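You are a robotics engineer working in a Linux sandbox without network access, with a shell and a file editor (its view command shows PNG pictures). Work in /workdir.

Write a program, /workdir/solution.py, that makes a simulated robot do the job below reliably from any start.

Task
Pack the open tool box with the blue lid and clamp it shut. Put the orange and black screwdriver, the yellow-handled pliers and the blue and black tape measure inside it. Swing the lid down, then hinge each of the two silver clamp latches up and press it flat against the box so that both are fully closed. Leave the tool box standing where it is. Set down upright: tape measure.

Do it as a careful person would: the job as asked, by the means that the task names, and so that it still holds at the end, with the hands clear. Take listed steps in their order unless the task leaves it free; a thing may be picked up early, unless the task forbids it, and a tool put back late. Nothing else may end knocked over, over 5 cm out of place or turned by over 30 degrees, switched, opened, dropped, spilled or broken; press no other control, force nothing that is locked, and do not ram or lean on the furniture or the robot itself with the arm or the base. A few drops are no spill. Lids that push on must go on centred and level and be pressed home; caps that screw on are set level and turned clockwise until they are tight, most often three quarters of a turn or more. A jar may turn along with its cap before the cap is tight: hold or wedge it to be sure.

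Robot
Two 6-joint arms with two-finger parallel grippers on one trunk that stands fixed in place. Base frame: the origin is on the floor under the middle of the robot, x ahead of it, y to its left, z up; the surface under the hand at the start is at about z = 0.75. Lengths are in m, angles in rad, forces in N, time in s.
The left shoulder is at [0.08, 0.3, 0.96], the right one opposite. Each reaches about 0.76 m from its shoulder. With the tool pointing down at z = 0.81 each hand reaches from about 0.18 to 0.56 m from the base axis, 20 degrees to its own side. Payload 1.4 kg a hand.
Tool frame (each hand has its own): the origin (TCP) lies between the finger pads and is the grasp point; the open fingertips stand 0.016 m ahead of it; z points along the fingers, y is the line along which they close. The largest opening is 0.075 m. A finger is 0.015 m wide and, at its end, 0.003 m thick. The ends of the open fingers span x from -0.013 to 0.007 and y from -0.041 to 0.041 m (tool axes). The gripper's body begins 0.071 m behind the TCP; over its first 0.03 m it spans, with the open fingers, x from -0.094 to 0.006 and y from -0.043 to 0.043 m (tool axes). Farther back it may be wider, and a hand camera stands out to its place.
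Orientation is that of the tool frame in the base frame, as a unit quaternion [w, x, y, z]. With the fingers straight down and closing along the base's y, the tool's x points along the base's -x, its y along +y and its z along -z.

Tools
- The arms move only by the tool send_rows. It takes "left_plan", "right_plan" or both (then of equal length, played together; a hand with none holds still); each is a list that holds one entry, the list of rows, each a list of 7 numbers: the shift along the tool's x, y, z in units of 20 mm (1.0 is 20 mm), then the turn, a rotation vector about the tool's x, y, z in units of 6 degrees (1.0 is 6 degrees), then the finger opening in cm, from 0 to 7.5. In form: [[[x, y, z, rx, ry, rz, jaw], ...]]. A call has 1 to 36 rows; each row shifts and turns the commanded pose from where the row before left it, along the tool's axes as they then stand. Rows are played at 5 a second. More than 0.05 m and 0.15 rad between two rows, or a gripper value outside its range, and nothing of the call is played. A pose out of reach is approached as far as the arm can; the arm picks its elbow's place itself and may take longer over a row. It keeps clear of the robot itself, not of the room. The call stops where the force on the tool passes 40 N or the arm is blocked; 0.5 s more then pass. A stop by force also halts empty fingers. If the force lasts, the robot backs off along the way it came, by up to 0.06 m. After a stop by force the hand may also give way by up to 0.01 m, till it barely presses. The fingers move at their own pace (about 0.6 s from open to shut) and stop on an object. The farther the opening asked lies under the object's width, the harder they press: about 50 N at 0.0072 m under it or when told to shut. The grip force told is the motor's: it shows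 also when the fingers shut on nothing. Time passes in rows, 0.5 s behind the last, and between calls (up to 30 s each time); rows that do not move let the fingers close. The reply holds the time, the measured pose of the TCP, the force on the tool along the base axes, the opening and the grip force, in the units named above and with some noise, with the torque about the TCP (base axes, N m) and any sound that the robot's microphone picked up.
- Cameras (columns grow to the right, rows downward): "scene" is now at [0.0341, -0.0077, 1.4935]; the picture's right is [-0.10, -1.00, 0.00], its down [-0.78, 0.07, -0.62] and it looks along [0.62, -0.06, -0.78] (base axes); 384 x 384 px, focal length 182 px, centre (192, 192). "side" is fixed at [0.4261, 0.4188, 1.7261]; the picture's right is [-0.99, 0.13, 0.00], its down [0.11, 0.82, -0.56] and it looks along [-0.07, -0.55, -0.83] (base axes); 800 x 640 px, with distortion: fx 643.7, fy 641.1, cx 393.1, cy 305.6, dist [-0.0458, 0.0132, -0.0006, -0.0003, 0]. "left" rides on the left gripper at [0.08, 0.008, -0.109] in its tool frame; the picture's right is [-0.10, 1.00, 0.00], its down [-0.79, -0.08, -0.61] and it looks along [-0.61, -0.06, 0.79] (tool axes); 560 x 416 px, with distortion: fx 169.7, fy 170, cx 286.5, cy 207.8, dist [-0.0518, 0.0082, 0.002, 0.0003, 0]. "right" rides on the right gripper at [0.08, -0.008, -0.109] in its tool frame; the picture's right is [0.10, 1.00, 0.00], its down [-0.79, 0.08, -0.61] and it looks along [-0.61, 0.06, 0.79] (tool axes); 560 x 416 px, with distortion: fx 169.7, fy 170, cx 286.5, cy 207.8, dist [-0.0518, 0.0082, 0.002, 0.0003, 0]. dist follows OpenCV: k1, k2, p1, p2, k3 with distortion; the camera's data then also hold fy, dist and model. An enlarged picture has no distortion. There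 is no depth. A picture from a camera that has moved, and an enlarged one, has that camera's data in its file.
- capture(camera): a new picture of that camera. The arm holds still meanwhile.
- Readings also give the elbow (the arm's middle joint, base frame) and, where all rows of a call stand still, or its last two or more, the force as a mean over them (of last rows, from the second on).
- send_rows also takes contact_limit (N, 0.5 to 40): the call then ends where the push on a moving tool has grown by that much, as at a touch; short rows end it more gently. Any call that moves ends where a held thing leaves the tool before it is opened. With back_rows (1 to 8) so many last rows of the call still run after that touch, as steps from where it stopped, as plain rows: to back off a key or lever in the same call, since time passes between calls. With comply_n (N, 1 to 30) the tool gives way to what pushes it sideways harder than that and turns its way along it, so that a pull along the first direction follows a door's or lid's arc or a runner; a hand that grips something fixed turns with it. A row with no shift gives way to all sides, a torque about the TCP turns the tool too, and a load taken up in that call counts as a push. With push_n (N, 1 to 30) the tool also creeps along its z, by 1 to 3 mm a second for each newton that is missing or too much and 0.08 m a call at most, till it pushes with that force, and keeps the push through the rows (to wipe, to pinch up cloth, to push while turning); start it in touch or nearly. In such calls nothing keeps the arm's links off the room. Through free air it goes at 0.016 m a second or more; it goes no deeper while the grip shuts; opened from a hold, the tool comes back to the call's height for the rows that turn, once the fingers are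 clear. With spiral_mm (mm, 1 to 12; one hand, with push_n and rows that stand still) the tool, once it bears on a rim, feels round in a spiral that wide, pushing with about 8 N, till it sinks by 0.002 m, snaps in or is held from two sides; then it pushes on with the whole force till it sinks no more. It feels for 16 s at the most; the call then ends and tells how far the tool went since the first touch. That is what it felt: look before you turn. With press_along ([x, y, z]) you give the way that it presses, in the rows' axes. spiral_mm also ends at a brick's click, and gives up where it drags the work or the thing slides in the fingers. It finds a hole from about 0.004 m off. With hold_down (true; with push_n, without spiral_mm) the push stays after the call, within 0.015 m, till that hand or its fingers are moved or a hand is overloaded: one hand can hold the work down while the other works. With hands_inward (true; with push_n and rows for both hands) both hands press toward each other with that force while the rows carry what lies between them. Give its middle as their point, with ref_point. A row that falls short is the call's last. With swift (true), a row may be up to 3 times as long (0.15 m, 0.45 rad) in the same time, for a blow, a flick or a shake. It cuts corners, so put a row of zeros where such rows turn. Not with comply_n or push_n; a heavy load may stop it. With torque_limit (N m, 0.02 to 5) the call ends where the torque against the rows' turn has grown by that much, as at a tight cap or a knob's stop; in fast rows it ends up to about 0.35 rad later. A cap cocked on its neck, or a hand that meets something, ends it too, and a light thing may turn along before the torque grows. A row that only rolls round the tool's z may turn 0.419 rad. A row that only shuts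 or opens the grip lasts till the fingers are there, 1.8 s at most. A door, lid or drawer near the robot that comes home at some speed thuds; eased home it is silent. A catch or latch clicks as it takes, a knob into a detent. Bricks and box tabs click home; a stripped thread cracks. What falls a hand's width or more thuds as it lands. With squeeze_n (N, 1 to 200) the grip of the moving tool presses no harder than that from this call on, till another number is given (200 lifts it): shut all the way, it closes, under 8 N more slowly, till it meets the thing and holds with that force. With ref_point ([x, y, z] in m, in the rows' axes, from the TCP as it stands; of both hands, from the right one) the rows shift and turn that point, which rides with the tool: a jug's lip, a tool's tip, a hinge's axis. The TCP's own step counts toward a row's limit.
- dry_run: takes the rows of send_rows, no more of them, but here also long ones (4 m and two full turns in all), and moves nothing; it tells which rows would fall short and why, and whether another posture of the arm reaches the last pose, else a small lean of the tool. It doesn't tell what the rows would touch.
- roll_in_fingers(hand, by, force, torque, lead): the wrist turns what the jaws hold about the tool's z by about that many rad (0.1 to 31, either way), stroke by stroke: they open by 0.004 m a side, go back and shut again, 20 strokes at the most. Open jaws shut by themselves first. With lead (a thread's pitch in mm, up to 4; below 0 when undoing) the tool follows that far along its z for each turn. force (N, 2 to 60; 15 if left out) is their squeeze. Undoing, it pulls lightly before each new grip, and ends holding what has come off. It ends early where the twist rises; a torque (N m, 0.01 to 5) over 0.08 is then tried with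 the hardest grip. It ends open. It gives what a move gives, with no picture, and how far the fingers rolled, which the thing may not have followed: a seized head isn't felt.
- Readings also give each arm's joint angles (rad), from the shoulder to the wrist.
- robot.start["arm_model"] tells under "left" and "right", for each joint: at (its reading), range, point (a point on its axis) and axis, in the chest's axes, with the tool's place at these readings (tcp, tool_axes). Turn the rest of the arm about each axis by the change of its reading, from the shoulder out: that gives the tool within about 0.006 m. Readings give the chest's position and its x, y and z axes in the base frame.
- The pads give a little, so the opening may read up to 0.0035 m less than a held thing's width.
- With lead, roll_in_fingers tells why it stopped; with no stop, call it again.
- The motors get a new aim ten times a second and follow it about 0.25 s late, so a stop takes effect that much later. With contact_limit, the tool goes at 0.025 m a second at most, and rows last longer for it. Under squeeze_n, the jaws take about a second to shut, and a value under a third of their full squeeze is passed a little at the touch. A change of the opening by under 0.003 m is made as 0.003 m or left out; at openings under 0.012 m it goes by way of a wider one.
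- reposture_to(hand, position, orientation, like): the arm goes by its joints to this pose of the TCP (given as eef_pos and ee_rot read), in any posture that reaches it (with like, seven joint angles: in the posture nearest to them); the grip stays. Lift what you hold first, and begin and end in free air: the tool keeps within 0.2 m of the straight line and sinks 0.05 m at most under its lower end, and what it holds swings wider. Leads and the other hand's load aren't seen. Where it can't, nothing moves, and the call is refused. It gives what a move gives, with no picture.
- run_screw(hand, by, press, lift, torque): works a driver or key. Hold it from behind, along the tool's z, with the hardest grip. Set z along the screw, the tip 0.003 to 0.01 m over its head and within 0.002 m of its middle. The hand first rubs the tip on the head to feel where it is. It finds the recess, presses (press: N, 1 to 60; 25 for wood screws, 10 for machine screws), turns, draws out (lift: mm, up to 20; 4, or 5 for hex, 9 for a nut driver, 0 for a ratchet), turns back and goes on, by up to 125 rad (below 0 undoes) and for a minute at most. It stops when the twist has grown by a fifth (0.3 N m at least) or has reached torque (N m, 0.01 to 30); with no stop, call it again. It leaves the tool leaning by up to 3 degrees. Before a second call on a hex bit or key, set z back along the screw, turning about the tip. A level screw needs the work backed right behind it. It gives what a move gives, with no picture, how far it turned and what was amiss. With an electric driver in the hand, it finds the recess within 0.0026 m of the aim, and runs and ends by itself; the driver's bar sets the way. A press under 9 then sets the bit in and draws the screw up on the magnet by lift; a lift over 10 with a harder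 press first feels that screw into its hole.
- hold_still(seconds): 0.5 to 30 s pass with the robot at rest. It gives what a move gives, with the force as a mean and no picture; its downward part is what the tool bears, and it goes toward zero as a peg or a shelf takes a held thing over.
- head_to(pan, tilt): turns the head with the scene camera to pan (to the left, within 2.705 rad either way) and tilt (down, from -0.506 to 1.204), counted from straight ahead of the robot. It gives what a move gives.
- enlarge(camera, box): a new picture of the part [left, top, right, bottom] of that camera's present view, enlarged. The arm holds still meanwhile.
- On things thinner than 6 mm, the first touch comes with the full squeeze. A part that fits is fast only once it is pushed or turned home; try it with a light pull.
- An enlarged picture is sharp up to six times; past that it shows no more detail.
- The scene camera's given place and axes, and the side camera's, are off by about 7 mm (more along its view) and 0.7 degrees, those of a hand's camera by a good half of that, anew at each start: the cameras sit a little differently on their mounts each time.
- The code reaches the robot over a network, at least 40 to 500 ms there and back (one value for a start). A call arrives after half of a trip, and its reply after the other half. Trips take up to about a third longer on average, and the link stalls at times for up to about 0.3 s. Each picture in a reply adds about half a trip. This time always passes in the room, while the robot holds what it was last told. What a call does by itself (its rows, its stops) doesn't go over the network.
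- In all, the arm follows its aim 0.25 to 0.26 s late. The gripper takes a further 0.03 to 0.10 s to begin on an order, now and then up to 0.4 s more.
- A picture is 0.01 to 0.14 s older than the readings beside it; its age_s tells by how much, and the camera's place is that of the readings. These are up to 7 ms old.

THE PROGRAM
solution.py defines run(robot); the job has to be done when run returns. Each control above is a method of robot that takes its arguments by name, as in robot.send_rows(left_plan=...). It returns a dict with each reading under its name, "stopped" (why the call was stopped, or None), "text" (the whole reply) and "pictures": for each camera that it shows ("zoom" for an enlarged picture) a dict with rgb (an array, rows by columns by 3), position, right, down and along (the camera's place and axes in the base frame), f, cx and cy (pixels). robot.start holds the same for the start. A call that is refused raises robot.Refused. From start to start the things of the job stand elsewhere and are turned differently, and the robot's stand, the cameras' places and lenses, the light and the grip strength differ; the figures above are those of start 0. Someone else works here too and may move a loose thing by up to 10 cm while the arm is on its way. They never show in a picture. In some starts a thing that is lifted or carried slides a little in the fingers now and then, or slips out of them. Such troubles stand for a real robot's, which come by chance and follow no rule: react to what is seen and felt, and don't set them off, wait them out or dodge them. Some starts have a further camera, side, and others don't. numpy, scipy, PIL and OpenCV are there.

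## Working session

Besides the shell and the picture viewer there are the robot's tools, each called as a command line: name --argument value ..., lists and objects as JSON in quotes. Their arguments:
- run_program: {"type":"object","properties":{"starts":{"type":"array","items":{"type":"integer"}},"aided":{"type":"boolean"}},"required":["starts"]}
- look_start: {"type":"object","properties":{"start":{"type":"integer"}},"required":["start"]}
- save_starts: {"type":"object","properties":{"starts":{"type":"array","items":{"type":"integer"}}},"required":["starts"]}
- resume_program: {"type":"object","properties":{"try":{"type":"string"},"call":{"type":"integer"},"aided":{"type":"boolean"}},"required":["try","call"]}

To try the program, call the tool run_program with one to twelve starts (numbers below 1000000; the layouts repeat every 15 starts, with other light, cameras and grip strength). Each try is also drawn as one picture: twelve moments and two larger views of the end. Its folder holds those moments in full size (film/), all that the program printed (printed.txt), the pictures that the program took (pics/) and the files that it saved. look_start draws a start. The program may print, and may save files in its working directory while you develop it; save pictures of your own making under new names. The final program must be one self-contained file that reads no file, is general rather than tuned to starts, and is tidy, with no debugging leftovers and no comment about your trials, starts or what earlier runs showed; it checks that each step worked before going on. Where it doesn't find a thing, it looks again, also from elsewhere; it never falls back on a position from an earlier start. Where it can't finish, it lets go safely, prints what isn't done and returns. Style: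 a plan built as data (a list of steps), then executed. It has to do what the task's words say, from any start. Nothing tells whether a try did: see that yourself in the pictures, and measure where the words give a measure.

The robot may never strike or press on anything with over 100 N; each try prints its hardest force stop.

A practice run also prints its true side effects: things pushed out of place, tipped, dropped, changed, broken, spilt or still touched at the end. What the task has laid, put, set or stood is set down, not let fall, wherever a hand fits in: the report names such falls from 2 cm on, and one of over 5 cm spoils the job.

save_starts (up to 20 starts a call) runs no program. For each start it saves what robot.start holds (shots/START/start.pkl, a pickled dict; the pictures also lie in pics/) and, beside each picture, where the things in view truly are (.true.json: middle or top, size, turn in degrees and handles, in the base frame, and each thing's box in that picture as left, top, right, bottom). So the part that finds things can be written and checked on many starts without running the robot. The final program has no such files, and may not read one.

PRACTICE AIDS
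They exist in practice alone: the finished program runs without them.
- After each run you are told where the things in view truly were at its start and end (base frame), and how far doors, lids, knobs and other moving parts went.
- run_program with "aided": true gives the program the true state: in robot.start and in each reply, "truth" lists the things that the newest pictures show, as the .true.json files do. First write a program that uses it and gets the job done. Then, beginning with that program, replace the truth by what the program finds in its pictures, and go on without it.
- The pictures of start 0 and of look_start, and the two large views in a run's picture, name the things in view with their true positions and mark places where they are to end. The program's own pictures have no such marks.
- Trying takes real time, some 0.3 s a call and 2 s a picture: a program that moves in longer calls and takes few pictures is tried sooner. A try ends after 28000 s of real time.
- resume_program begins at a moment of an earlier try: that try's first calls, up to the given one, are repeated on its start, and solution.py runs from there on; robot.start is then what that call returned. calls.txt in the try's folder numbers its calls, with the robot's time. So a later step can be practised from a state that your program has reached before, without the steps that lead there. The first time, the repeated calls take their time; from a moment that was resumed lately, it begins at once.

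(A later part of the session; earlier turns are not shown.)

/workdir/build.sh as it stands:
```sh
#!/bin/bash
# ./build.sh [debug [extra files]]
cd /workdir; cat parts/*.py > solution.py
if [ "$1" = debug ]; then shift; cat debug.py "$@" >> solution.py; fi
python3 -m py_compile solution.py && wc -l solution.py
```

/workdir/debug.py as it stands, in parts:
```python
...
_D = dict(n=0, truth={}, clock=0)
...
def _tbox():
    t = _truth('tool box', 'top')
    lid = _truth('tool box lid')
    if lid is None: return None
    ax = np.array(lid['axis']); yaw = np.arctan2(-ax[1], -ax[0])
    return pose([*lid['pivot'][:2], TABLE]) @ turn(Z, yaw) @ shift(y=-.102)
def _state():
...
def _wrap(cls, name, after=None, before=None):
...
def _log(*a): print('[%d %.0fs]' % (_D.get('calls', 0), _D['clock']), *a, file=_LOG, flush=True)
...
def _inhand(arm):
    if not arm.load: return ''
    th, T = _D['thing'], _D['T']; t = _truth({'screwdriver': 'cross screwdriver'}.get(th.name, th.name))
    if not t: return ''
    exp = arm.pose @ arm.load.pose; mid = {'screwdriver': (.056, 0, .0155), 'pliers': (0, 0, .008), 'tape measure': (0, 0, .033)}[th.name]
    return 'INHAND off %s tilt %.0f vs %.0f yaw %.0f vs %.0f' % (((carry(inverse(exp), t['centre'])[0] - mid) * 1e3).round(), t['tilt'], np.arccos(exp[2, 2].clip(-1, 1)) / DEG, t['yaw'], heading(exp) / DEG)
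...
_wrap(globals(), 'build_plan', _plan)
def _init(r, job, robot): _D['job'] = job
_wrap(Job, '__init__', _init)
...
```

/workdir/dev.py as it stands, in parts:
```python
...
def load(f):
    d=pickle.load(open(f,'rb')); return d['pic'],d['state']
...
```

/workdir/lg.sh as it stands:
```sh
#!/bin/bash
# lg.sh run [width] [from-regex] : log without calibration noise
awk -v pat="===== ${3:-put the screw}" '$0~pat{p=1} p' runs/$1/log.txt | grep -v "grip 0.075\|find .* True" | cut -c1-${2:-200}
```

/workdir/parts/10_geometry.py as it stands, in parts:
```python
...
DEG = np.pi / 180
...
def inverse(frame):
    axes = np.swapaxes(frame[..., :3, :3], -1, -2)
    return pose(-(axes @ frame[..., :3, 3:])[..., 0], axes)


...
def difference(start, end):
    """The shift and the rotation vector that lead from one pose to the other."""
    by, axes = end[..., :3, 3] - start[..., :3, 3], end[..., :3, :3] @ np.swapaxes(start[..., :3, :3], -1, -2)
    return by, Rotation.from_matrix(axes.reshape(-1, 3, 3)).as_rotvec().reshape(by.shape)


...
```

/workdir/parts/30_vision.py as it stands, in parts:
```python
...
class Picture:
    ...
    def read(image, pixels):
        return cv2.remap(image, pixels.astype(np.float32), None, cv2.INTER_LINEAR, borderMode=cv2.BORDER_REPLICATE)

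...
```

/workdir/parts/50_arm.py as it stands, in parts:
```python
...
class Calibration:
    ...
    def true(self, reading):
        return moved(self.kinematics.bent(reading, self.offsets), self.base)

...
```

run_program --starts '[6,0,1,2,3,4]' --aided true

```text
start 6: the program ran to its end; ended at 687 s after 317 calls; force stops 0; side effects: none; picture: runs/024_start6/film.png
truly, at the start (base frame, m): cross screwdriver middle [0.212, -0.141, 0.765], turned -135.0 degrees; tool box top [0.516, -0.163, 0.754], turned -45.0 degrees; pliers middle [0.489, 0.146, 0.758], turned -135.0 degrees; tape measure middle [0.353, 0.001, 0.783], turned -135.0 degrees; tool box lid middle [0.636, -0.043, 0.965], turned to 105.0 degrees (shut 0.0, open 105.0); left tool box latch middle [0.341, -0.179, 0.832], turned to 90.0 degrees (shut 0.0, open 90.0); right tool box latch middle [0.5, -0.337, 0.832], turned to 90.0 degrees (shut 0.0, open 90.0); tool box middle [0.513, -0.166, 0.811], turned -45.0 degrees; violet test lamp middle [0.425, -0.546, 0.792], turned 97.0 degrees; test lamp switch middle [0.393, -0.55, 0.779], turned to 7.0 degrees (shut -7.0, open 7.0); tracker power switch middle [0.315, -0.668, 0.8], turned to -7.0 degrees (shut -7.0, open 7.0); violet test lamp cord middle [0.145, -0.615, 0.756]; log key middle [0.279, -0.704, 0.798], slid to -0.0 (shut 0.0, open 0.005)
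truly, at the end (base frame, m): cross screwdriver middle [0.593, -0.176, 0.769], turned 133.0 degrees; tool box top [0.528, -0.168, 0.754], turned -46.0 degrees; pliers middle [0.524, -0.207, 0.762], turned -55.0 degrees; tape measure middle [0.431, -0.078, 0.787], turned 136.0 degrees; tool box lid middle [0.526, -0.17, 0.915], turned to -0.0 degrees (shut 0.0, open 105.0); left tool box latch middle [0.368, -0.168, 0.871], turned to 0.0 degrees (shut 0.0, open 90.0); right tool box latch middle [0.525, -0.328, 0.871], turned to 0.0 degrees (shut 0.0, open 90.0); test lamp switch middle [0.393, -0.55, 0.779], turned to 7.0 degrees (shut -7.0, open 7.0); violet test lamp middle [0.425, -0.546, 0.792], turned 97.0 degrees; tracker power switch middle [0.315, -0.668, 0.8], turned to -7.0 degrees (shut -7.0, open 7.0); tool box middle [0.525, -0.171, 0.811], turned -46.0 degrees; log key middle [0.279, -0.704, 0.798], slid to -0.0 (shut 0.0, open 0.005); violet test lamp cord middle [0.145, -0.615, 0.756]; calibration key middle [0.244, -0.739, 0.798], slid to -0.0 (shut 0.0, open 0.005)
truly, parts that move: tool box lid turns from 0 (shut) to 105 (open) degrees: 105 at the start, -0 to 105 on the way, -0 at the end; left tool box latch turns from 0 (shut) to 90 (open) degrees: 90 at the start, -0 to 90 on the way, 0 at the end; right tool box latch turns from 0 (shut) to 90 (open) degrees: 90 at the start, -0 to 90 on the way, 0 at the end; test lamp switch turns from -7 (shut) to 7 (open) degrees: 7 at the start, 7 to 7 on the way, 7 at the end; tracker power switch turns from -7 (shut) to 7 (open) degrees: -7 at the start, -7 to -7 on the way, -7 at the end; log key slides from 0 (shut) to 5 (open) mm: -0 at the start, -0 to -0 on the way, -0 at the end; calibration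 key slides from 0 (shut) to 5 (open) mm: -0 at the start, -0 to -0 on the way, -0 at the end; record key slides from 0 (shut) to 5 (open) mm: -0 at the start, -0 to -0 on the way, -0 at the end
While trying to put the pliers in the box: the hand does not find the pliers in the place expected.
The tool box is packed and clamped shut.

start 0: the program ran to its end; ended at 673 s after 355 calls; force stops 0; side effects: none; picture: runs/024_start0/film.png
truly, at the start (base frame, m): cross screwdriver middle [0.247, -0.177, 0.765], turned -135.0 degrees; tool box top [0.552, -0.198, 0.754], turned -45.0 degrees; pliers middle [0.524, 0.111, 0.758], turned -135.0 degrees; tape measure middle [0.389, -0.035, 0.783], turned -135.0 degrees; tool box lid middle [0.671, -0.078, 0.965], turned to 105.0 degrees (shut 0.0, open 105.0); left tool box latch middle [0.377, -0.214, 0.832], turned to 90.0 degrees (shut 0.0, open 90.0); right tool box latch middle [0.535, -0.373, 0.832], turned to 90.0 degrees (shut 0.0, open 90.0); tool box middle [0.548, -0.201, 0.811], turned -45.0 degrees; test lamp switch middle [0.428, -0.585, 0.779], turned to 7.0 degrees (shut -7.0, open 7.0); violet test lamp middle [0.46, -0.582, 0.792], turned 97.0 degrees; violet test lamp cord middle [0.18, -0.65, 0.756]
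truly, at the end (base frame, m): cross screwdriver middle [0.603, -0.197, 0.769], turned -47.0 degrees; tool box top [0.557, -0.201, 0.754], turned -45.0 degrees; pliers middle [0.59, -0.293, 0.762], turned -48.0 degrees; tape measure middle [0.455, -0.116, 0.787], turned 146.0 degrees; tool box lid middle [0.555, -0.203, 0.915], turned to -0.0 degrees (shut 0.0, open 105.0); left tool box latch middle [0.397, -0.204, 0.871], turned to 0.0 degrees (shut 0.0, open 90.0); right tool box latch middle [0.557, -0.361, 0.871], turned to 0.0 degrees (shut 0.0, open 90.0); test lamp switch middle [0.428, -0.585, 0.779], turned to 7.0 degrees (shut -7.0, open 7.0); violet test lamp middle [0.46, -0.582, 0.792], turned 97.0 degrees; tool box middle [0.554, -0.204, 0.811], turned -45.0 degrees; tracker power switch middle [0.35, -0.704, 0.8], turned to -7.0 degrees (shut -7.0, open 7.0); violet test lamp cord middle [0.18, -0.65, 0.756]; log key middle [0.315, -0.739, 0.798], slid to -0.0 (shut 0.0, open 0.005); calibration key middle [0.279, -0.774, 0.798], slid to -0.0 (shut 0.0, open 0.005)
truly, parts that move: tool box lid turns from 0 (shut) to 105 (open) degrees: 105 at the start, -0 to 105 on the way, -0 at the end; left tool box latch turns from 0 (shut) to 90 (open) degrees: 90 at the start, -0 to 90 on the way, 0 at the end; right tool box latch turns from 0 (shut) to 90 (open) degrees: 90 at the start, -0 to 90 on the way, 0 at the end; test lamp switch turns from -7 (shut) to 7 (open) degrees: 7 at the start, 7 to 7 on the way, 7 at the end; tracker power switch turns from -7 (shut) to 7 (open) degrees: -7 at the start, -7 to -7 on the way, -7 at the end; log key slides from 0 (shut) to 5 (open) mm: -0 at the start, -0 to -0 on the way, -0 at the end; calibration key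 slides from 0 (shut) to 5 (open) mm: -0 at the start, -0 to -0 on the way, -0 at the end; mailer box lid turns from 0 (shut) to 125 (open) degrees: -0 at the start, -0 to -0 on the way, -0 at the end
While trying to put the screwdriver in the box: the hand does not find the screwdriver in the place expected.
While trying to put the pliers in the box: the right arm stopped: stopped in row 5 (right hand): the held thing left the tool; the commanded pose is now the measured one.
While trying to put the pliers in the box: the right arm stopped: stopped in row 5 (right hand): the held thing left the tool; the commanded pose is now the measured one.
The tool box is packed and clamped shut.

start 1: the program ran to its end; ended at 566 s after 305 calls; force stops 0; side effects: none; picture: runs/024_start1/film.png
truly, at the start (base frame, m): cross screwdriver middle [0.283, -0.071, 0.765], turned -135.0 degrees; tool box top [0.587, -0.092, 0.754], turned -45.0 degrees; pliers middle [0.56, 0.217, 0.758], turned -135.0 degrees; tape measure middle [0.424, 0.071, 0.783], turned -135.0 degrees; tool box lid middle [0.706, 0.028, 0.965], turned to 105.0 degrees (shut 0.0, open 105.0); left tool box latch middle [0.412, -0.108, 0.832], turned to 90.0 degrees (shut 0.0, open 90.0); right tool box latch middle [0.571, -0.267, 0.832], turned to 90.0 degrees (shut 0.0, open 90.0); test lamp switch middle [0.464, -0.479, 0.779], turned to 7.0 degrees (shut -7.0, open 7.0); violet test lamp middle [0.495, -0.475, 0.792], turned 97.0 degrees; tool box middle [0.584, -0.095, 0.811], turned -45.0 degrees; tracker power switch middle [0.386, -0.598, 0.8], turned to -7.0 degrees (shut -7.0, open 7.0); violet test lamp cord middle [0.216, -0.544, 0.756]; log key middle [0.35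, -0.633, 0.798], slid to -0.0 (shut 0.0, open 0.005); calibration key middle [0.315, -0.668, 0.798], slid to -0.0 (shut 0.0, open 0.005); record key middle [0.279, -0.704, 0.798], slid to -0.0 (shut 0.0, open 0.005)
truly, at the end (base frame, m): cross screwdriver middle [0.667, -0.094, 0.769], turned 123.0 degrees; tool box top [0.587, -0.092, 0.754], turned -45.0 degrees; pliers middle [0.615, -0.117, 0.762], turned 128.0 degrees; tape measure middle [0.481, -0.027, 0.787], turned -137.0 degrees; tool box lid middle [0.585, -0.094, 0.915], turned to -0.0 degrees (shut 0.0, open 105.0); left tool box latch middle [0.427, -0.093, 0.871], turned to 0.0 degrees (shut 0.0, open 90.0); right tool box latch middle [0.585, -0.252, 0.871], turned to 0.0 degrees (shut 0.0, open 90.0); test lamp switch middle [0.464, -0.479, 0.779], turned to 7.0 degrees (shut -7.0, open 7.0); violet test lamp middle [0.495, -0.475, 0.792], turned 97.0 degrees; tracker power switch middle [0.386, -0.598, 0.8], turned to -7.0 degrees (shut -7.0, open 7.0); log key middle [0.35, -0.633, 0.798], slid to -0.0 (shut 0.0, open 0.005); violet test lamp cord middle [0.216, -0.544, 0.756]; calibration key middle [0.315, -0.668, 0.798], slid to -0.0 (shut 0.0, open 0.005); record key middle [0.279, -0.704, 0.798], slid to -0.0 (shut 0.0, open 0.005); tool box middle [0.584, -0.095, 0.811], turned -45.0 degrees; blue marker box middle [0.598, -0.697, 0.784], turned -147.0 degrees
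truly, parts that move: tool box lid turns from 0 (shut) to 105 (open) degrees: 105 at the start, -0 to 105 on the way, -0 at the end; left tool box latch turns from 0 (shut) to 90 (open) degrees: 90 at the start, -0 to 90 on the way, 0 at the end; right tool box latch turns from 0 (shut) to 90 (open) degrees: 90 at the start, -0 to 90 on the way, 0 at the end; test lamp switch turns from -7 (shut) to 7 (open) degrees: 7 at the start, 7 to 7 on the way, 7 at the end; tracker power switch turns from -7 (shut) to 7 (open) degrees: -7 at the start, -7 to -7 on the way, -7 at the end; log key slides from 0 (shut) to 5 (open) mm: -0 at the start, -0 to -0 on the way, -0 at the end; calibration key slides from 0 (shut) to 5 (open) mm: -0 at the start, -0 to -0 on the way, -0 at the end; record key slides from 0 (shut) to 5 (open) mm: -0 at the start, -0 to -0 on the way, -0 at the end
The tool box is packed and clamped shut.

start 2: the program ran to its end; ended at 547 s after 305 calls; force stops 0; side effects: none; picture: runs/024_start2/film.png
truly, at the start (base frame, m): cross screwdriver middle [0.283, -0.071, 0.765], turned -135.0 degrees; tool box top [0.587, -0.092, 0.754], turned -45.0 degrees; pliers middle [0.56, 0.217, 0.758], turned -135.0 degrees; tape measure middle [0.424, 0.071, 0.783], turned -135.0 degrees; tool box lid middle [0.706, 0.028, 0.965], turned to 105.0 degrees (shut 0.0, open 105.0); left tool box latch middle [0.412, -0.108, 0.832], turned to 90.0 degrees (shut 0.0, open 90.0); right tool box latch middle [0.571, -0.267, 0.832], turned to 90.0 degrees (shut 0.0, open 90.0); test lamp switch middle [0.464, -0.479, 0.779], turned to 7.0 degrees (shut -7.0, open 7.0); violet test lamp middle [0.495, -0.475, 0.792], turned 97.0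 degrees; tool box middle [0.584, -0.095, 0.811], turned -45.0 degrees; tracker power switch middle [0.386, -0.598, 0.8], turned to -7.0 degrees (shut -7.0, open 7.0); violet test lamp cord middle [0.216, -0.544, 0.756]; record key middle [0.279, -0.704, 0.798], slid to -0.0 (shut 0.0, open 0.005)
truly, at the end (base frame, m): cross screwdriver middle [0.669, -0.1, 0.769], turned 126.0 degrees; tool box top [0.587, -0.092, 0.754], turned -45.0 degrees; pliers middle [0.619, -0.123, 0.762], turned 130.0 degrees; tape measure middle [0.481, -0.027, 0.787], turned -135.0 degrees; tool box lid middle [0.585, -0.094, 0.915], turned to -0.0 degrees (shut 0.0, open 105.0); left tool box latch middle [0.427, -0.094, 0.871], turned to 0.0 degrees (shut 0.0, open 90.0); right tool box latch middle [0.586, -0.252, 0.871], turned to 0.0 degrees (shut 0.0, open 90.0); test lamp switch middle [0.464, -0.479, 0.779], turned to 7.0 degrees (shut -7.0, open 7.0); violet test lamp middle [0.495, -0.475, 0.792], turned 97.0 degrees; tracker power switch middle [0.386, -0.598, 0.8], turned to -7.0 degrees (shut -7.0, open 7.0); violet test lamp cord middle [0.216, -0.544, 0.756]; log key middle [0.35, -0.633, 0.798], slid to -0.0 (shut 0.0, open 0.005); calibration key middle [0.315, -0.668, 0.798], slid to -0.0 (shut 0.0, open 0.005); record key middle [0.279, -0.704, 0.798], slid to -0.0 (shut 0.0, open 0.005); tool box middle [0.584, -0.095, 0.811], turned -45.0 degrees
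truly, parts that move: tool box lid turns from 0 (shut) to 105 (open) degrees: 105 at the start, -0 to 105 on the way, -0 at the end; left tool box latch turns from 0 (shut) to 90 (open) degrees: 90 at the start, -0 to 90 on the way, 0 at the end; right tool box latch turns from 0 (shut) to 90 (open) degrees: 90 at the start, -0 to 90 on the way, 0 at the end; test lamp switch turns from -7 (shut) to 7 (open) degrees: 7 at the start, 7 to 7 on the way, 7 at the end; tracker power switch turns from -7 (shut) to 7 (open) degrees: -7 at the start, -7 to -7 on the way, -7 at the end; record key slides from 0 (shut) to 5 (open) mm: -0 at the start, -0 to -0 on the way, -0 at the end; mailer box lid turns from 0 (shut) to 125 (open) degrees: -0 at the start, -0 to -0 on the way, -0 at the end; log key slides from 0 (shut) to 5 (open) mm: -0 at the start, -0 to -0 on the way, -0 at the end
The tool box is packed and clamped shut.

start 3: the program ran to its end; ended at 569 s after 298 calls; force stops 0; side effects: none; picture: runs/024_start3/film.png
truly, at the start (base frame, m): cross screwdriver middle [0.318, -0.035, 0.765], turned -135.0 degrees; tool box top [0.622, -0.057, 0.754], turned -45.0 degrees; pliers middle [0.595, 0.252, 0.758], turned -135.0 degrees; tape measure middle [0.459, 0.107, 0.783], turned -135.0 degrees; tool box lid middle [0.742, 0.063, 0.965], turned to 105.0 degrees (shut 0.0, open 105.0); left tool box latch middle [0.448, -0.073, 0.832], turned to 90.0 degrees (shut 0.0, open 90.0); right tool box latch middle [0.606, -0.231, 0.832], turned to 90.0 degrees (shut 0.0, open 90.0); test lamp switch middle [0.499, -0.444, 0.779], turned to 7.0 degrees (shut -7.0, open 7.0); violet test lamp middle [0.531, -0.44, 0.792], turned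 97.0 degrees; tracker power switch middle [0.421, -0.562, 0.8], turned to -7.0 degrees (shut -7.0, open 7.0); violet test lamp cord middle [0.251, -0.509, 0.756]; log key middle [0.385, -0.598, 0.798], slid to -0.0 (shut 0.0, open 0.005); tool box middle [0.619, -0.06, 0.811], turned -45.0 degrees; blue marker box middle [0.633, -0.661, 0.784], turned -147.0 degrees
truly, at the end (base frame, m): cross screwdriver middle [0.659, -0.035, 0.769], turned -67.0 degrees; tool box top [0.623, -0.059, 0.754], turned -46.0 degrees; pliers middle [0.617, -0.087, 0.762], turned 127.0 degrees; tape measure middle [0.533, 0.03, 0.787], turned 136.0 degrees; tool box lid middle [0.621, -0.061, 0.915], turned to -0.0 degrees (shut 0.0, open 105.0); left tool box latch middle [0.463, -0.059, 0.871], turned to 0.0 degrees (shut 0.0, open 90.0); right tool box latch middle [0.62, -0.219, 0.871], turned to 0.0 degrees (shut 0.0, open 90.0); test lamp switch middle [0.499, -0.444, 0.779], turned to 7.0 degrees (shut -7.0, open 7.0); tracker power switch middle [0.421, -0.562, 0.8], turned to -7.0 degrees (shut -7.0, open 7.0); violet test lamp cord middle [0.251, -0.509, 0.756]; violet test lamp middle [0.531, -0.44, 0.792], turned 97.0 degrees; log key middle [0.385, -0.598, 0.798], slid to -0.0 (shut 0.0, open 0.005); calibration key middle [0.35, -0.633, 0.798], slid to -0.0 (shut 0.0, open 0.005); record key middle [0.315, -0.668, 0.798], slid to -0.0 (shut 0.0, open 0.005); violet test lamp plug middle [0.056, -0.636, 0.825], turned 135.0 degrees; marker tracker cord middle [0.195, -0.697, 0.762]
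truly, parts that move: tool box lid turns from 0 (shut) to 105 (open) degrees: 105 at the start, -0 to 105 on the way, -0 at the end; left tool box latch turns from 0 (shut) to 90 (open) degrees: 90 at the start, -0 to 90 on the way, 0 at the end; right tool box latch turns from 0 (shut) to 90 (open) degrees: 90 at the start, -0 to 90 on the way, 0 at the end; test lamp switch turns from -7 (shut) to 7 (open) degrees: 7 at the start, 7 to 7 on the way, 7 at the end; tracker power switch turns from -7 (shut) to 7 (open) degrees: -7 at the start, -7 to -7 on the way, -7 at the end; log key slides from 0 (shut) to 5 (open) mm: -0 at the start, -0 to -0 on the way, -0 at the end; calibration key slides from 0 (shut) to 5 (open) mm: -0 at the start, -0 to -0 on the way, -0 at the end; record key slides from 0 (shut) to 5 (open) mm: -0 at the start, -0 to -0 on the way, -0 at the end
The tool box is packed and clamped shut.

start 4: the program ran to its end; ended at 591 s after 315 calls; force stops 0; side effects: none; picture: runs/024_start4/film.png
truly, at the start (base frame, m): cross screwdriver middle [0.283, -0.071, 0.765], turned -135.0 degrees; tool box top [0.587, -0.092, 0.754], turned -45.0 degrees; pliers middle [0.56, 0.217, 0.758], turned -135.0 degrees; tape measure middle [0.424, 0.071, 0.783], turned -135.0 degrees; tool box lid middle [0.706, 0.028, 0.965], turned to 105.0 degrees (shut 0.0, open 105.0); left tool box latch middle [0.412, -0.108, 0.832], turned to 90.0 degrees (shut 0.0, open 90.0); right tool box latch middle [0.571, -0.267, 0.832], turned to 90.0 degrees (shut 0.0, open 90.0); test lamp switch middle [0.464, -0.479, 0.779], turned to 7.0 degrees (shut -7.0, open 7.0); violet test lamp middle [0.495, -0.475, 0.792], turned 97.0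 degrees; tool box middle [0.584, -0.095, 0.811], turned -45.0 degrees; tracker power switch middle [0.386, -0.598, 0.8], turned to -7.0 degrees (shut -7.0, open 7.0); violet test lamp cord middle [0.216, -0.544, 0.756]; log key middle [0.35, -0.633, 0.798], slid to -0.0 (shut 0.0, open 0.005); calibration key middle [0.315, -0.668, 0.798], slid to -0.0 (shut 0.0, open 0.005); record key middle [0.279, -0.704, 0.798], slid to -0.0 (shut 0.0, open 0.005)
truly, at the end (base frame, m): cross screwdriver middle [0.646, -0.098, 0.769], turned -56.0 degrees; tool box top [0.592, -0.096, 0.754], turned -45.0 degrees; pliers middle [0.572, -0.125, 0.762], turned 145.0 degrees; tape measure middle [0.486, -0.026, 0.787], turned -135.0 degrees; tool box lid middle [0.59, -0.098, 0.915], turned to -0.0 degrees (shut 0.0, open 105.0); left tool box latch middle [0.432, -0.098, 0.871], turned to 0.0 degrees (shut 0.0, open 90.0); right tool box latch middle [0.591, -0.256, 0.871], turned to 0.0 degrees (shut 0.0, open 90.0); test lamp switch middle [0.464, -0.479, 0.779], turned to 7.0 degrees (shut -7.0, open 7.0); violet test lamp middle [0.495, -0.475, 0.792], turned 97.0 degrees; tracker power switch middle [0.386, -0.598, 0.8], turned to -7.0 degrees (shut -7.0, open 7.0); violet test lamp cord middle [0.216, -0.544, 0.756]; log key middle [0.35, -0.633, 0.798], slid to -0.0 (shut 0.0, open 0.005); calibration key middle [0.315, -0.668, 0.798], slid to -0.0 (shut 0.0, open 0.005); record key middle [0.279, -0.704, 0.798], slid to -0.0 (shut 0.0, open 0.005); tool box middle [0.588, -0.099, 0.811], turned -45.0 degrees
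truly, parts that move: tool box lid turns from 0 (shut) to 105 (open) degrees: 105 at the start, -0 to 105 on the way, -0 at the end; left tool box latch turns from 0 (shut) to 90 (open) degrees: 90 at the start, -0 to 90 on the way, 0 at the end; right tool box latch turns from 0 (shut) to 90 (open) degrees: 90 at the start, -0 to 90 on the way, 0 at the end; test lamp switch turns from -7 (shut) to 7 (open) degrees: 7 at the start, 7 to 7 on the way, 7 at the end; tracker power switch turns from -7 (shut) to 7 (open) degrees: -7 at the start, -7 to -7 on the way, -7 at the end; log key slides from 0 (shut) to 5 (open) mm: -0 at the start, -0 to -0 on the way, -0 at the end; calibration key slides from 0 (shut) to 5 (open) mm: -0 at the start, -0 to -0 on the way, -0 at the end; record key slides from 0 (shut) to 5 (open) mm: -0 at the start, -0 to -0 on the way, -0 at the end
While trying to put the screwdriver in the box: the hand does not find the screwdriver in the place expected.
The tool box is packed and clamped shut.
```

```bash
cd /workdir; ./lg.sh 024_start0 190 "put the pliers" | grep -v "follow True" | head -75; echo; ./lg.sh 024_start6 170 "swing" | head -24; for s in 0 1 2 3 4 6; do echo $s $(grep TRUE runs/024_start$s/log.txt | sed -E 's/.*box \[([^]]*)\] ([-0-9]*) \| ([-0-9.]*) \| ([-0-9.]*) \| ([-0-9.]*).*/[\1 \3]/' | uniq | tr -d '\n'); done
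```

```text
[89 212s] ===== put the pliers in the box
[89 212s] PLAN pliers grip 0 left rating 0.85 z [ 0.05  0.07 -1.  ] y [-0.06 -1.   -0.07] rest [-259 -147    3] y131
[91 238s] 031_sight.pkl left sup 0.97 n 34 err [2.3 1.3 0.8] [ 0.1 -0.   0.1] 
[94 242s] 032_sight.pkl left sup 0.88 n 41 err [0.5 1.3 1.1] [ 0.1  0.  -0. ] 
[101 250s]   lowered mm [ 2.2 -0.8  1.9] deg [-0.1 -0.7  0.1] aim-read [ -5.  -1. -10.] F [-0.4  1.3  2.9] fz [2, 1, 1, 1, 2, 4, 3]
[102 253s]   grip 0 12 -> 0.0490
[103 254s]   grip 0 200 -> 0.0484
[105 256s] 033_sight.pkl left sup 0.75 n 24 err [-0.6  1.3 -1.5] [0. 0. 0.] INHAND off [-0.  5. -0.] tilt 3 vs 3 yaw -134 vs -138
[107 264s] 034_sight.pkl left sup 0.66 n 38 err [ 0.2  2.7 -1.6] [ 0.1 -0.1  0.1] INHAND off [-18.  -4.  -3.] tilt 14 vs 13 yaw 87 vs 87
[112 268s] 035_sight.pkl left sup 0.51 n 35 err [ 0.6  1.6 -1. ] [0.1 0.  0. ] INHAND off [-16.  -3.  -3.] tilt 15 vs 13 yaw 87 vs 87
[120 275s]   lowered mm [ 0.5 -0.1  5.4] deg [ 0.2 -0.3  0.2] aim-read [ -0.  -2. -13.] F [ 1.  -3.6  2.8] fz [1, 0, 0, 1, 2, 4, 6, 3]
[121 277s]   grip 0.064 200 -> 0.0634
[125 288s] 036_scene.pkl box [ 0.556 -0.184] -44.2 lid 105 latches 90.0 90.0 
      TRUE box [ 0.552 -0.198] -45 | 105.0 | 90.0 | 90.0 | cros [29 35 19] y-3 t22 | plie [-247 -144    8] y131 t1 | tape [-231    0   33] y-90 t1
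[125 288s] ===== put the pliers in the box
[125 288s] PLAN pliers grip 0 right rating 0.88 z [ 0.58 -0.04 -0.81] y [-0.03  1.   -0.06] rest [ 84 -34   4] y-2
[127 300s] 037_sight.pkl right sup 0.77 n 74 err [ 1.3 -2.4 -3. ] [ 0.  -0.2  0.1] 
[131 305s] 038_sight.pkl right sup 0.76 n 46 err [ 0.3 -1.3 -3.1] [-0.1 -0.3  0.2] 
[140 314s]   lowered mm [-0.2 -0.5  1.5] deg [ 0.7  0.6 -0.1] aim-read [ 0. -1. -4.] F [ 0.4 -3.1  7.5] fz [2, 2, 1, 1, 1, 2, 5, 17, 8]
[141 318s]   grip 0 12 -> 0.0490
[142 319s]   grip 0 200 -> 0.0484
[143 321s] TEXT stopped in row 5 (right hand): the held thing left the tool; the commanded pose is now the measured one
>> While trying to put the pliers in the box: the right arm stopped: stopped in row 5 (right hand): the held thing left the tool; the commanded pose is now the measured one.
[144 322s]   grip 0 200 -> 0.0000
[148 333s] 039_scene.pkl box [ 0.556 -0.184] -44.1 lid 105 latches 90.0 90.0 
      TRUE box [ 0.552 -0.198] -45 | 105.0 | 90.0 | 90.0 | cros [29 35 19] y-3 t22 | plie [-249 -154    8] y127 t1 | tape [-231    0   33] y-90 t1
[148 333s] ===== put the pliers in the box
[148 333s] PLAN pliers grip 0 right rating 0.83 z [ 0.49  0.   -0.87] y [-0.04  1.   -0.02] rest [ 78 -27   4] y1
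[150 345s] 040_sight.pkl right sup 0.75 n 68 err [ 0.2 -1.9 -2.2] [-0.  -0.2  0. ] 
[153 349s] 041_sight.pkl right sup 0.74 n 47 err [ 1.6 -2.3 -2.5] [-0.2 -0.1  0.1] 
[159 356s]   lowered mm [-0.7  0.8  2.4] deg [ 0.3  0.2 -0.7] aim-read [-1. -0. -4.] F [-0.8 -1.3  6.5] fz [4, 2, 0, 9, 18, 6]
[160 359s]   grip 0 12 -> 0.0484
[161 360s]   grip 0 200 -> 0.0480
[162 362s] TEXT stopped in row 5 (right hand): the held thing left the tool; the commanded pose is now the measured one
>> While trying to put the pliers in the box: the right arm stopped: stopped in row 5 (right hand): the held thing left the tool; the commanded pose is now the measured one.
[163 364s]   grip 0 200 -> 0.0000
[167 374s] 042_scene.pkl box [ 0.556 -0.183] -44.2 lid 105 latches 90.0 90.0 
      TRUE box [ 0.552 -0.198] -45 | 105.0 | 90.0 | 90.0 | cros [29 35 19] y-3 t22 | plie [-252 -162    8] y128 t1 | tape [-231    0   33] y-90 t1
[167 374s] ===== put the pliers in the box
[167 374s] PLAN pliers grip 0 right rating 0.90 z [ 0.61  0.05 -0.79] y [-0.08  1.    0.  ] rest [ 89 -35   6] y-2
[169 386s] 043_sight.pkl right sup 0.86 n 63 err [ 1.1 -2.  -2.6] [-0.  -0.3  0. ] 
[171 389s] 044_sight.pkl right sup 0.81 n 43 err [ 1.4 -2.7 -2.8] [-0.1 -0.3  0.1] 
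[179 398s]   lowered mm [-0.4  0.3  2. ] deg [ 0.7  0.3 -0.1] aim-read [-1. -2. -1.] F [ 0.4 -0.4  4.3] fz [0, -1, -2, 3, 4, 4, 14, 4]
[180 401s]   grip 0 12 -> 0.0490
[181 402s]   grip 0 200 -> 0.0483
[183 404s] 045_sight.pkl right sup 0.84 n 45 err [ 0.8 -2.1 -3.2] [-0.1 -0.2  0.1] INHAND off [-11.  -6.  -2.] tilt 1 vs 2 yaw 83 vs 88
[185 411s] 046_sight.pkl right sup 0.96 n 47 err [ 0.8  0.3 -2.6] [-0.2 -0.2 -0.1] INHAND off [  3. -22.  -5.] tilt 10 vs 11 yaw -49 vs -46
[191 416s] 047_sight.pkl right sup 0.00 n 0 err [0. 0. 0.] [0. 0. 0.] INHAND off [  6. -22.  -8.] tilt 10 vs 11 yaw -49 vs -46
[196 421s]   lowered mm [1.3 0.4 7.7] deg [ 0.1 -0.3  0.1] aim-read [ 3. -1. -4.] F [-3.7 -1.2 -0.1] fz [-1, -2, 1, 2, 0]
[197 423s]   grip 0.064 200 -> 0.0640
[201 433s] 048_scene.pkl box [ 0.557 -0.183] -44.1 lid 105 latches 90.0 90.0 
      TRUE box [ 0.552 -0.198] -45 | 105.0 | 90.0 | 90.0 | cros [29 35 19] y-3 t22 | plie [ 88 -42  12] y-4 t1 | tape [-231    0   33] y-90 t1
[201 433s] ===== put the tape measure in the box
[201 433s] PLAN tape measure grip 0 right rating 1.15 z [-0.09  0.34 -0.94] y [-0.   -0.94 -0.34] rest [-135  -12    4] y-169
[203 444s] 049_sight.pkl right sup 0.73 n 82 err [ 0.1 -0.5 -0.7] [-0.1 -0.2 -0.1] 
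[206 446s] 050_sight.pkl right sup 0.95 n 79 err [-0.3 -0.  -1.6] [-0.1 -0.1 -0. ] 
[213 458s]   grip 0 12 -> 0.0325
[214 459s]   grip 0 200 -> 0.0323
[216 461s] 051_sight.pkl right sup 0.79 n 77 err [ 0.7 -0.5 -2.7] [-0.1 -0.2 -0.1] INHAND off [ 9.  6. -3.] tilt 18 vs 20 yaw -138 vs -138
[218 468s] 052_sight.pkl right sup 0.74 n 118 err [-0.7  0.8 -3.8] [-0.2 -0.2 -0.1] INHAND off [-5. 13.  3.] tilt 7 vs 5 yaw 147 vs 148
[223 472s] 053_sight.pkl right sup 0.75 n 113 err [-0.6  0.8 -3.9] [-0.2 -0.2 -0.1] INHAND off [-5. 12.  2.] tilt 2 vs 0 yaw 146 vs 146
[230 478s]   lowered mm [-0.5  0.1  1.8] deg [ 0.2 -0.2 -0.1] aim-read [ 0. -0. -6.] F [4.7 1.8 2.4] fz [-2, 0, -1, 0, 2, 5, 2]
[231 480s]   grip 0.051000000000000004 200 -> 0.0508
[235 488s] 054_scene.pkl box [ 0.557 -0.184] -44.1 lid 105 latches 90.0 90.0 
      TRUE box [ 0.552 -0.198] -45 | 105.0 | 90.0 | 90.0 | cros [29 35 19] y-3 t22 | plie [ 88 -42  12] y-4 t1 | tape [-133  -11   37] y-169 t1
[235 488s] ===== swing the lid down
[235 488s] SWEEP left rating 1.48 z [ 0.92  0.01 -0.4 ] [ 0.84  0.31 -0.44] x [-0.38  0.92 -0.09]
[237 495s] 055_sight.pkl left sup 0.99 n 90 err [ 3.8 -2.2  1.7] [-0.1  0.1 -0.1] 
[242 499s] 056_sight.pkl left sup 0.98 n 95 err [ 3.5 -2.8  1.4] [-0.2  0.  -0.1] 
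[264 535s] 057_scene.pkl box [ 0.562 -0.188] -43.5 lid 0 latches 90.0 90.0 
      TRUE box [ 0.557 -0.202] -45 | -0.0 | 90.0 | 90.0 | cros [29 35 19] y-2 t22 | plie [ 87 -42  12] y-3 t1 | tape [-133  -11   37] y-169 t1
[264 535s] ===== hinge the left latch up
[264 535s] SWEEP right rating 1.72 z [-0.    0.64 -0.77] [-0.    0.71 -0.71] x [ 0.   -0.71 -0.71]
[266 541s] 058_sight.pkl right sup 0.74 n 134 err [ 1.2 -2.7 -2.4] [-0.  -0.  -0.1] 
[269 544s] 059_sight.pkl right sup 0.67 n 135 err [ 1.3 -2.3 -2.9] [-0.  -0.  -0.1] 

[199 482s] ===== swing the lid down
[199 482s] SWEEP left rating 1.48 z [ 0.92  0.01 -0.39] [ 0.85  0.31 -0.44] x [-0.38  0.92 -0.09]
[201 489s] 048_sight.pkl left sup 0.99 n 92 err [ 3.4 -4.3  1.7] [-0.2 -0.  -0. ] 
[203 490s] 049_sight.pkl left sup 0.86 n 95 err [ 1.8 -4.9  0.7] [-0.3  0.  -0.1] 
[227 532s] 050_scene.pkl box [ 0.539 -0.163] -44.9 lid 0 latches 90.0 90.0 
      TRUE box [ 0.529 -0.169] -45 | -0.0 | 90.0 | 90.0 | cros [51 41 19] y178 t0 | plie [ 24 -31  12] y-10 t1 | tape [-133   -6   37] y-179 t1
[227 532s] ===== hinge the left latch up
[227 532s] SWEEP right rating 1.60 z [ 0.    0.64 -0.77] [ 0.    0.71 -0.71] x [-0.   -0.71 -0.71]
[229 539s] 051_sight.pkl right sup 0.70 n 132 err [-0.1 -2.1 -2.2] [-0.2 -0.1 -0. ] 
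[233 543s] 052_sight.pkl right sup 0.72 n 135 err [ 0.1 -1.1 -1.9] [-0.1 -0.1 -0. ] 
[238 552s]   grip 0 6 -> 0.0400
[245 564s]   grip 0.064 200 -> 0.0640
[251 572s] 053_scene.pkl box [ 0.538 -0.163] -44.9 lid 0 latches 10.0 90.0 
      TRUE box [ 0.529 -0.169] -45 | -0.0 | 18.0 | 90.0 | cros [51 41 19] y178 t0 | plie [ 24 -31  12] y-10 t1 | tape [-133   -6   37] y-179 t1
[251 572s] ===== press the left latch flat
[251 572s] SWEEP right rating 1.08 z [-0.    0.86 -0.52] [-0.    0.81 -0.59] x [-1.  0.  0.]
[253 579s] 054_sight.pkl right sup 0.80 n 99 err [ 1.3  1.9 -2.6] [-0.1 -0.1  0. ] 
[254 579s] 055_sight.pkl right sup 0.82 n 99 err [ 1.3  1.9 -2.5] [-0.1 -0.1  0. ] 
[259 590s]   grip 0 8 -> 0.0616
[260 592s]   grip 0 14 -> 0.0608
[261 594s]   grip 0 20 -> 0.0605
[262 595s] TEXT heard: click
[262 595s]   grip 0 26 -> 0.0581
[269 606s] 056_scene.pkl box [ 0.538 -0.163] -44.9 lid 0 latches 0.0 90.0 
0 [ 0.552 -0.198 105.0][ 0.557 -0.202 -0.0][ 0.556 -0.202 -0.0][ 0.557 -0.202 -0.0]
1 [ 0.587 -0.092 105.0][ 0.587 -0.092 -0.0][ 0.586 -0.092 -0.0][ 0.587 -0.092 -0.0]
2 [ 0.587 -0.092 105.0][ 0.587 -0.092 -0.0]
3 [ 0.622 -0.056 105.0][ 0.623 -0.056 105.0][ 0.623 -0.057 105.0][ 0.625 -0.058 -0.0][ 0.623 -0.06 -0.0]
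4 [ 0.587 -0.092 105.0][ 0.592 -0.096 -0.0][ 0.591 -0.097 -0.0][ 0.591 -0.096 -0.0]
6 [ 0.516 -0.163 105.0][ 0.529 -0.169 -0.0][ 0.528 -0.168 -0.0]
```

```bash
cd /workdir && export OMP_NUM_THREADS=1 OPENBLAS_NUM_THREADS=1; cat > t8.py <<'E'
a=open('debug.py').read()
a=a.replace("    exp = arm.pose @ arm.load.pose; mid","    exp = _tbox() @ inverse(_D['job'].scene.box) @ arm.pose @ arm.load.pose; mid")
a=a.replace("def _init(","""def _played(r, arm, aims, **k):
    if _D.get('lid') and _tbox() is not None:
        l = inverse(_D['job'].scene.box) @ arm.pose; g = inverse(_D['job'].scene.box) @ arm.calibration.true(arm.aim)
        _log('   at', (l[:3, 3] * 1e3).round(), 'aim-read', (difference(arm.reading, arm.aim)[0] @ _tbox()[:3, :3] * 1e3).round(), (difference(arm.reading, arm.aim)[1] @ _tbox()[:3, :3] / DEG).round(), 'F', (arm.force @ _tbox()[:3, :3]).round(), _state()[:38])
_wrap(Arm, 'play', _played)
_wrap(Job, 'shut_lid', lambda *a: _D.update(lid=0), lambda *a: _D.update(lid=1))
def _init(""")
open('debug.py','w').write(a)
E
python3 t8.py && ./build.sh debug
```

```text
1637 solution.py
```

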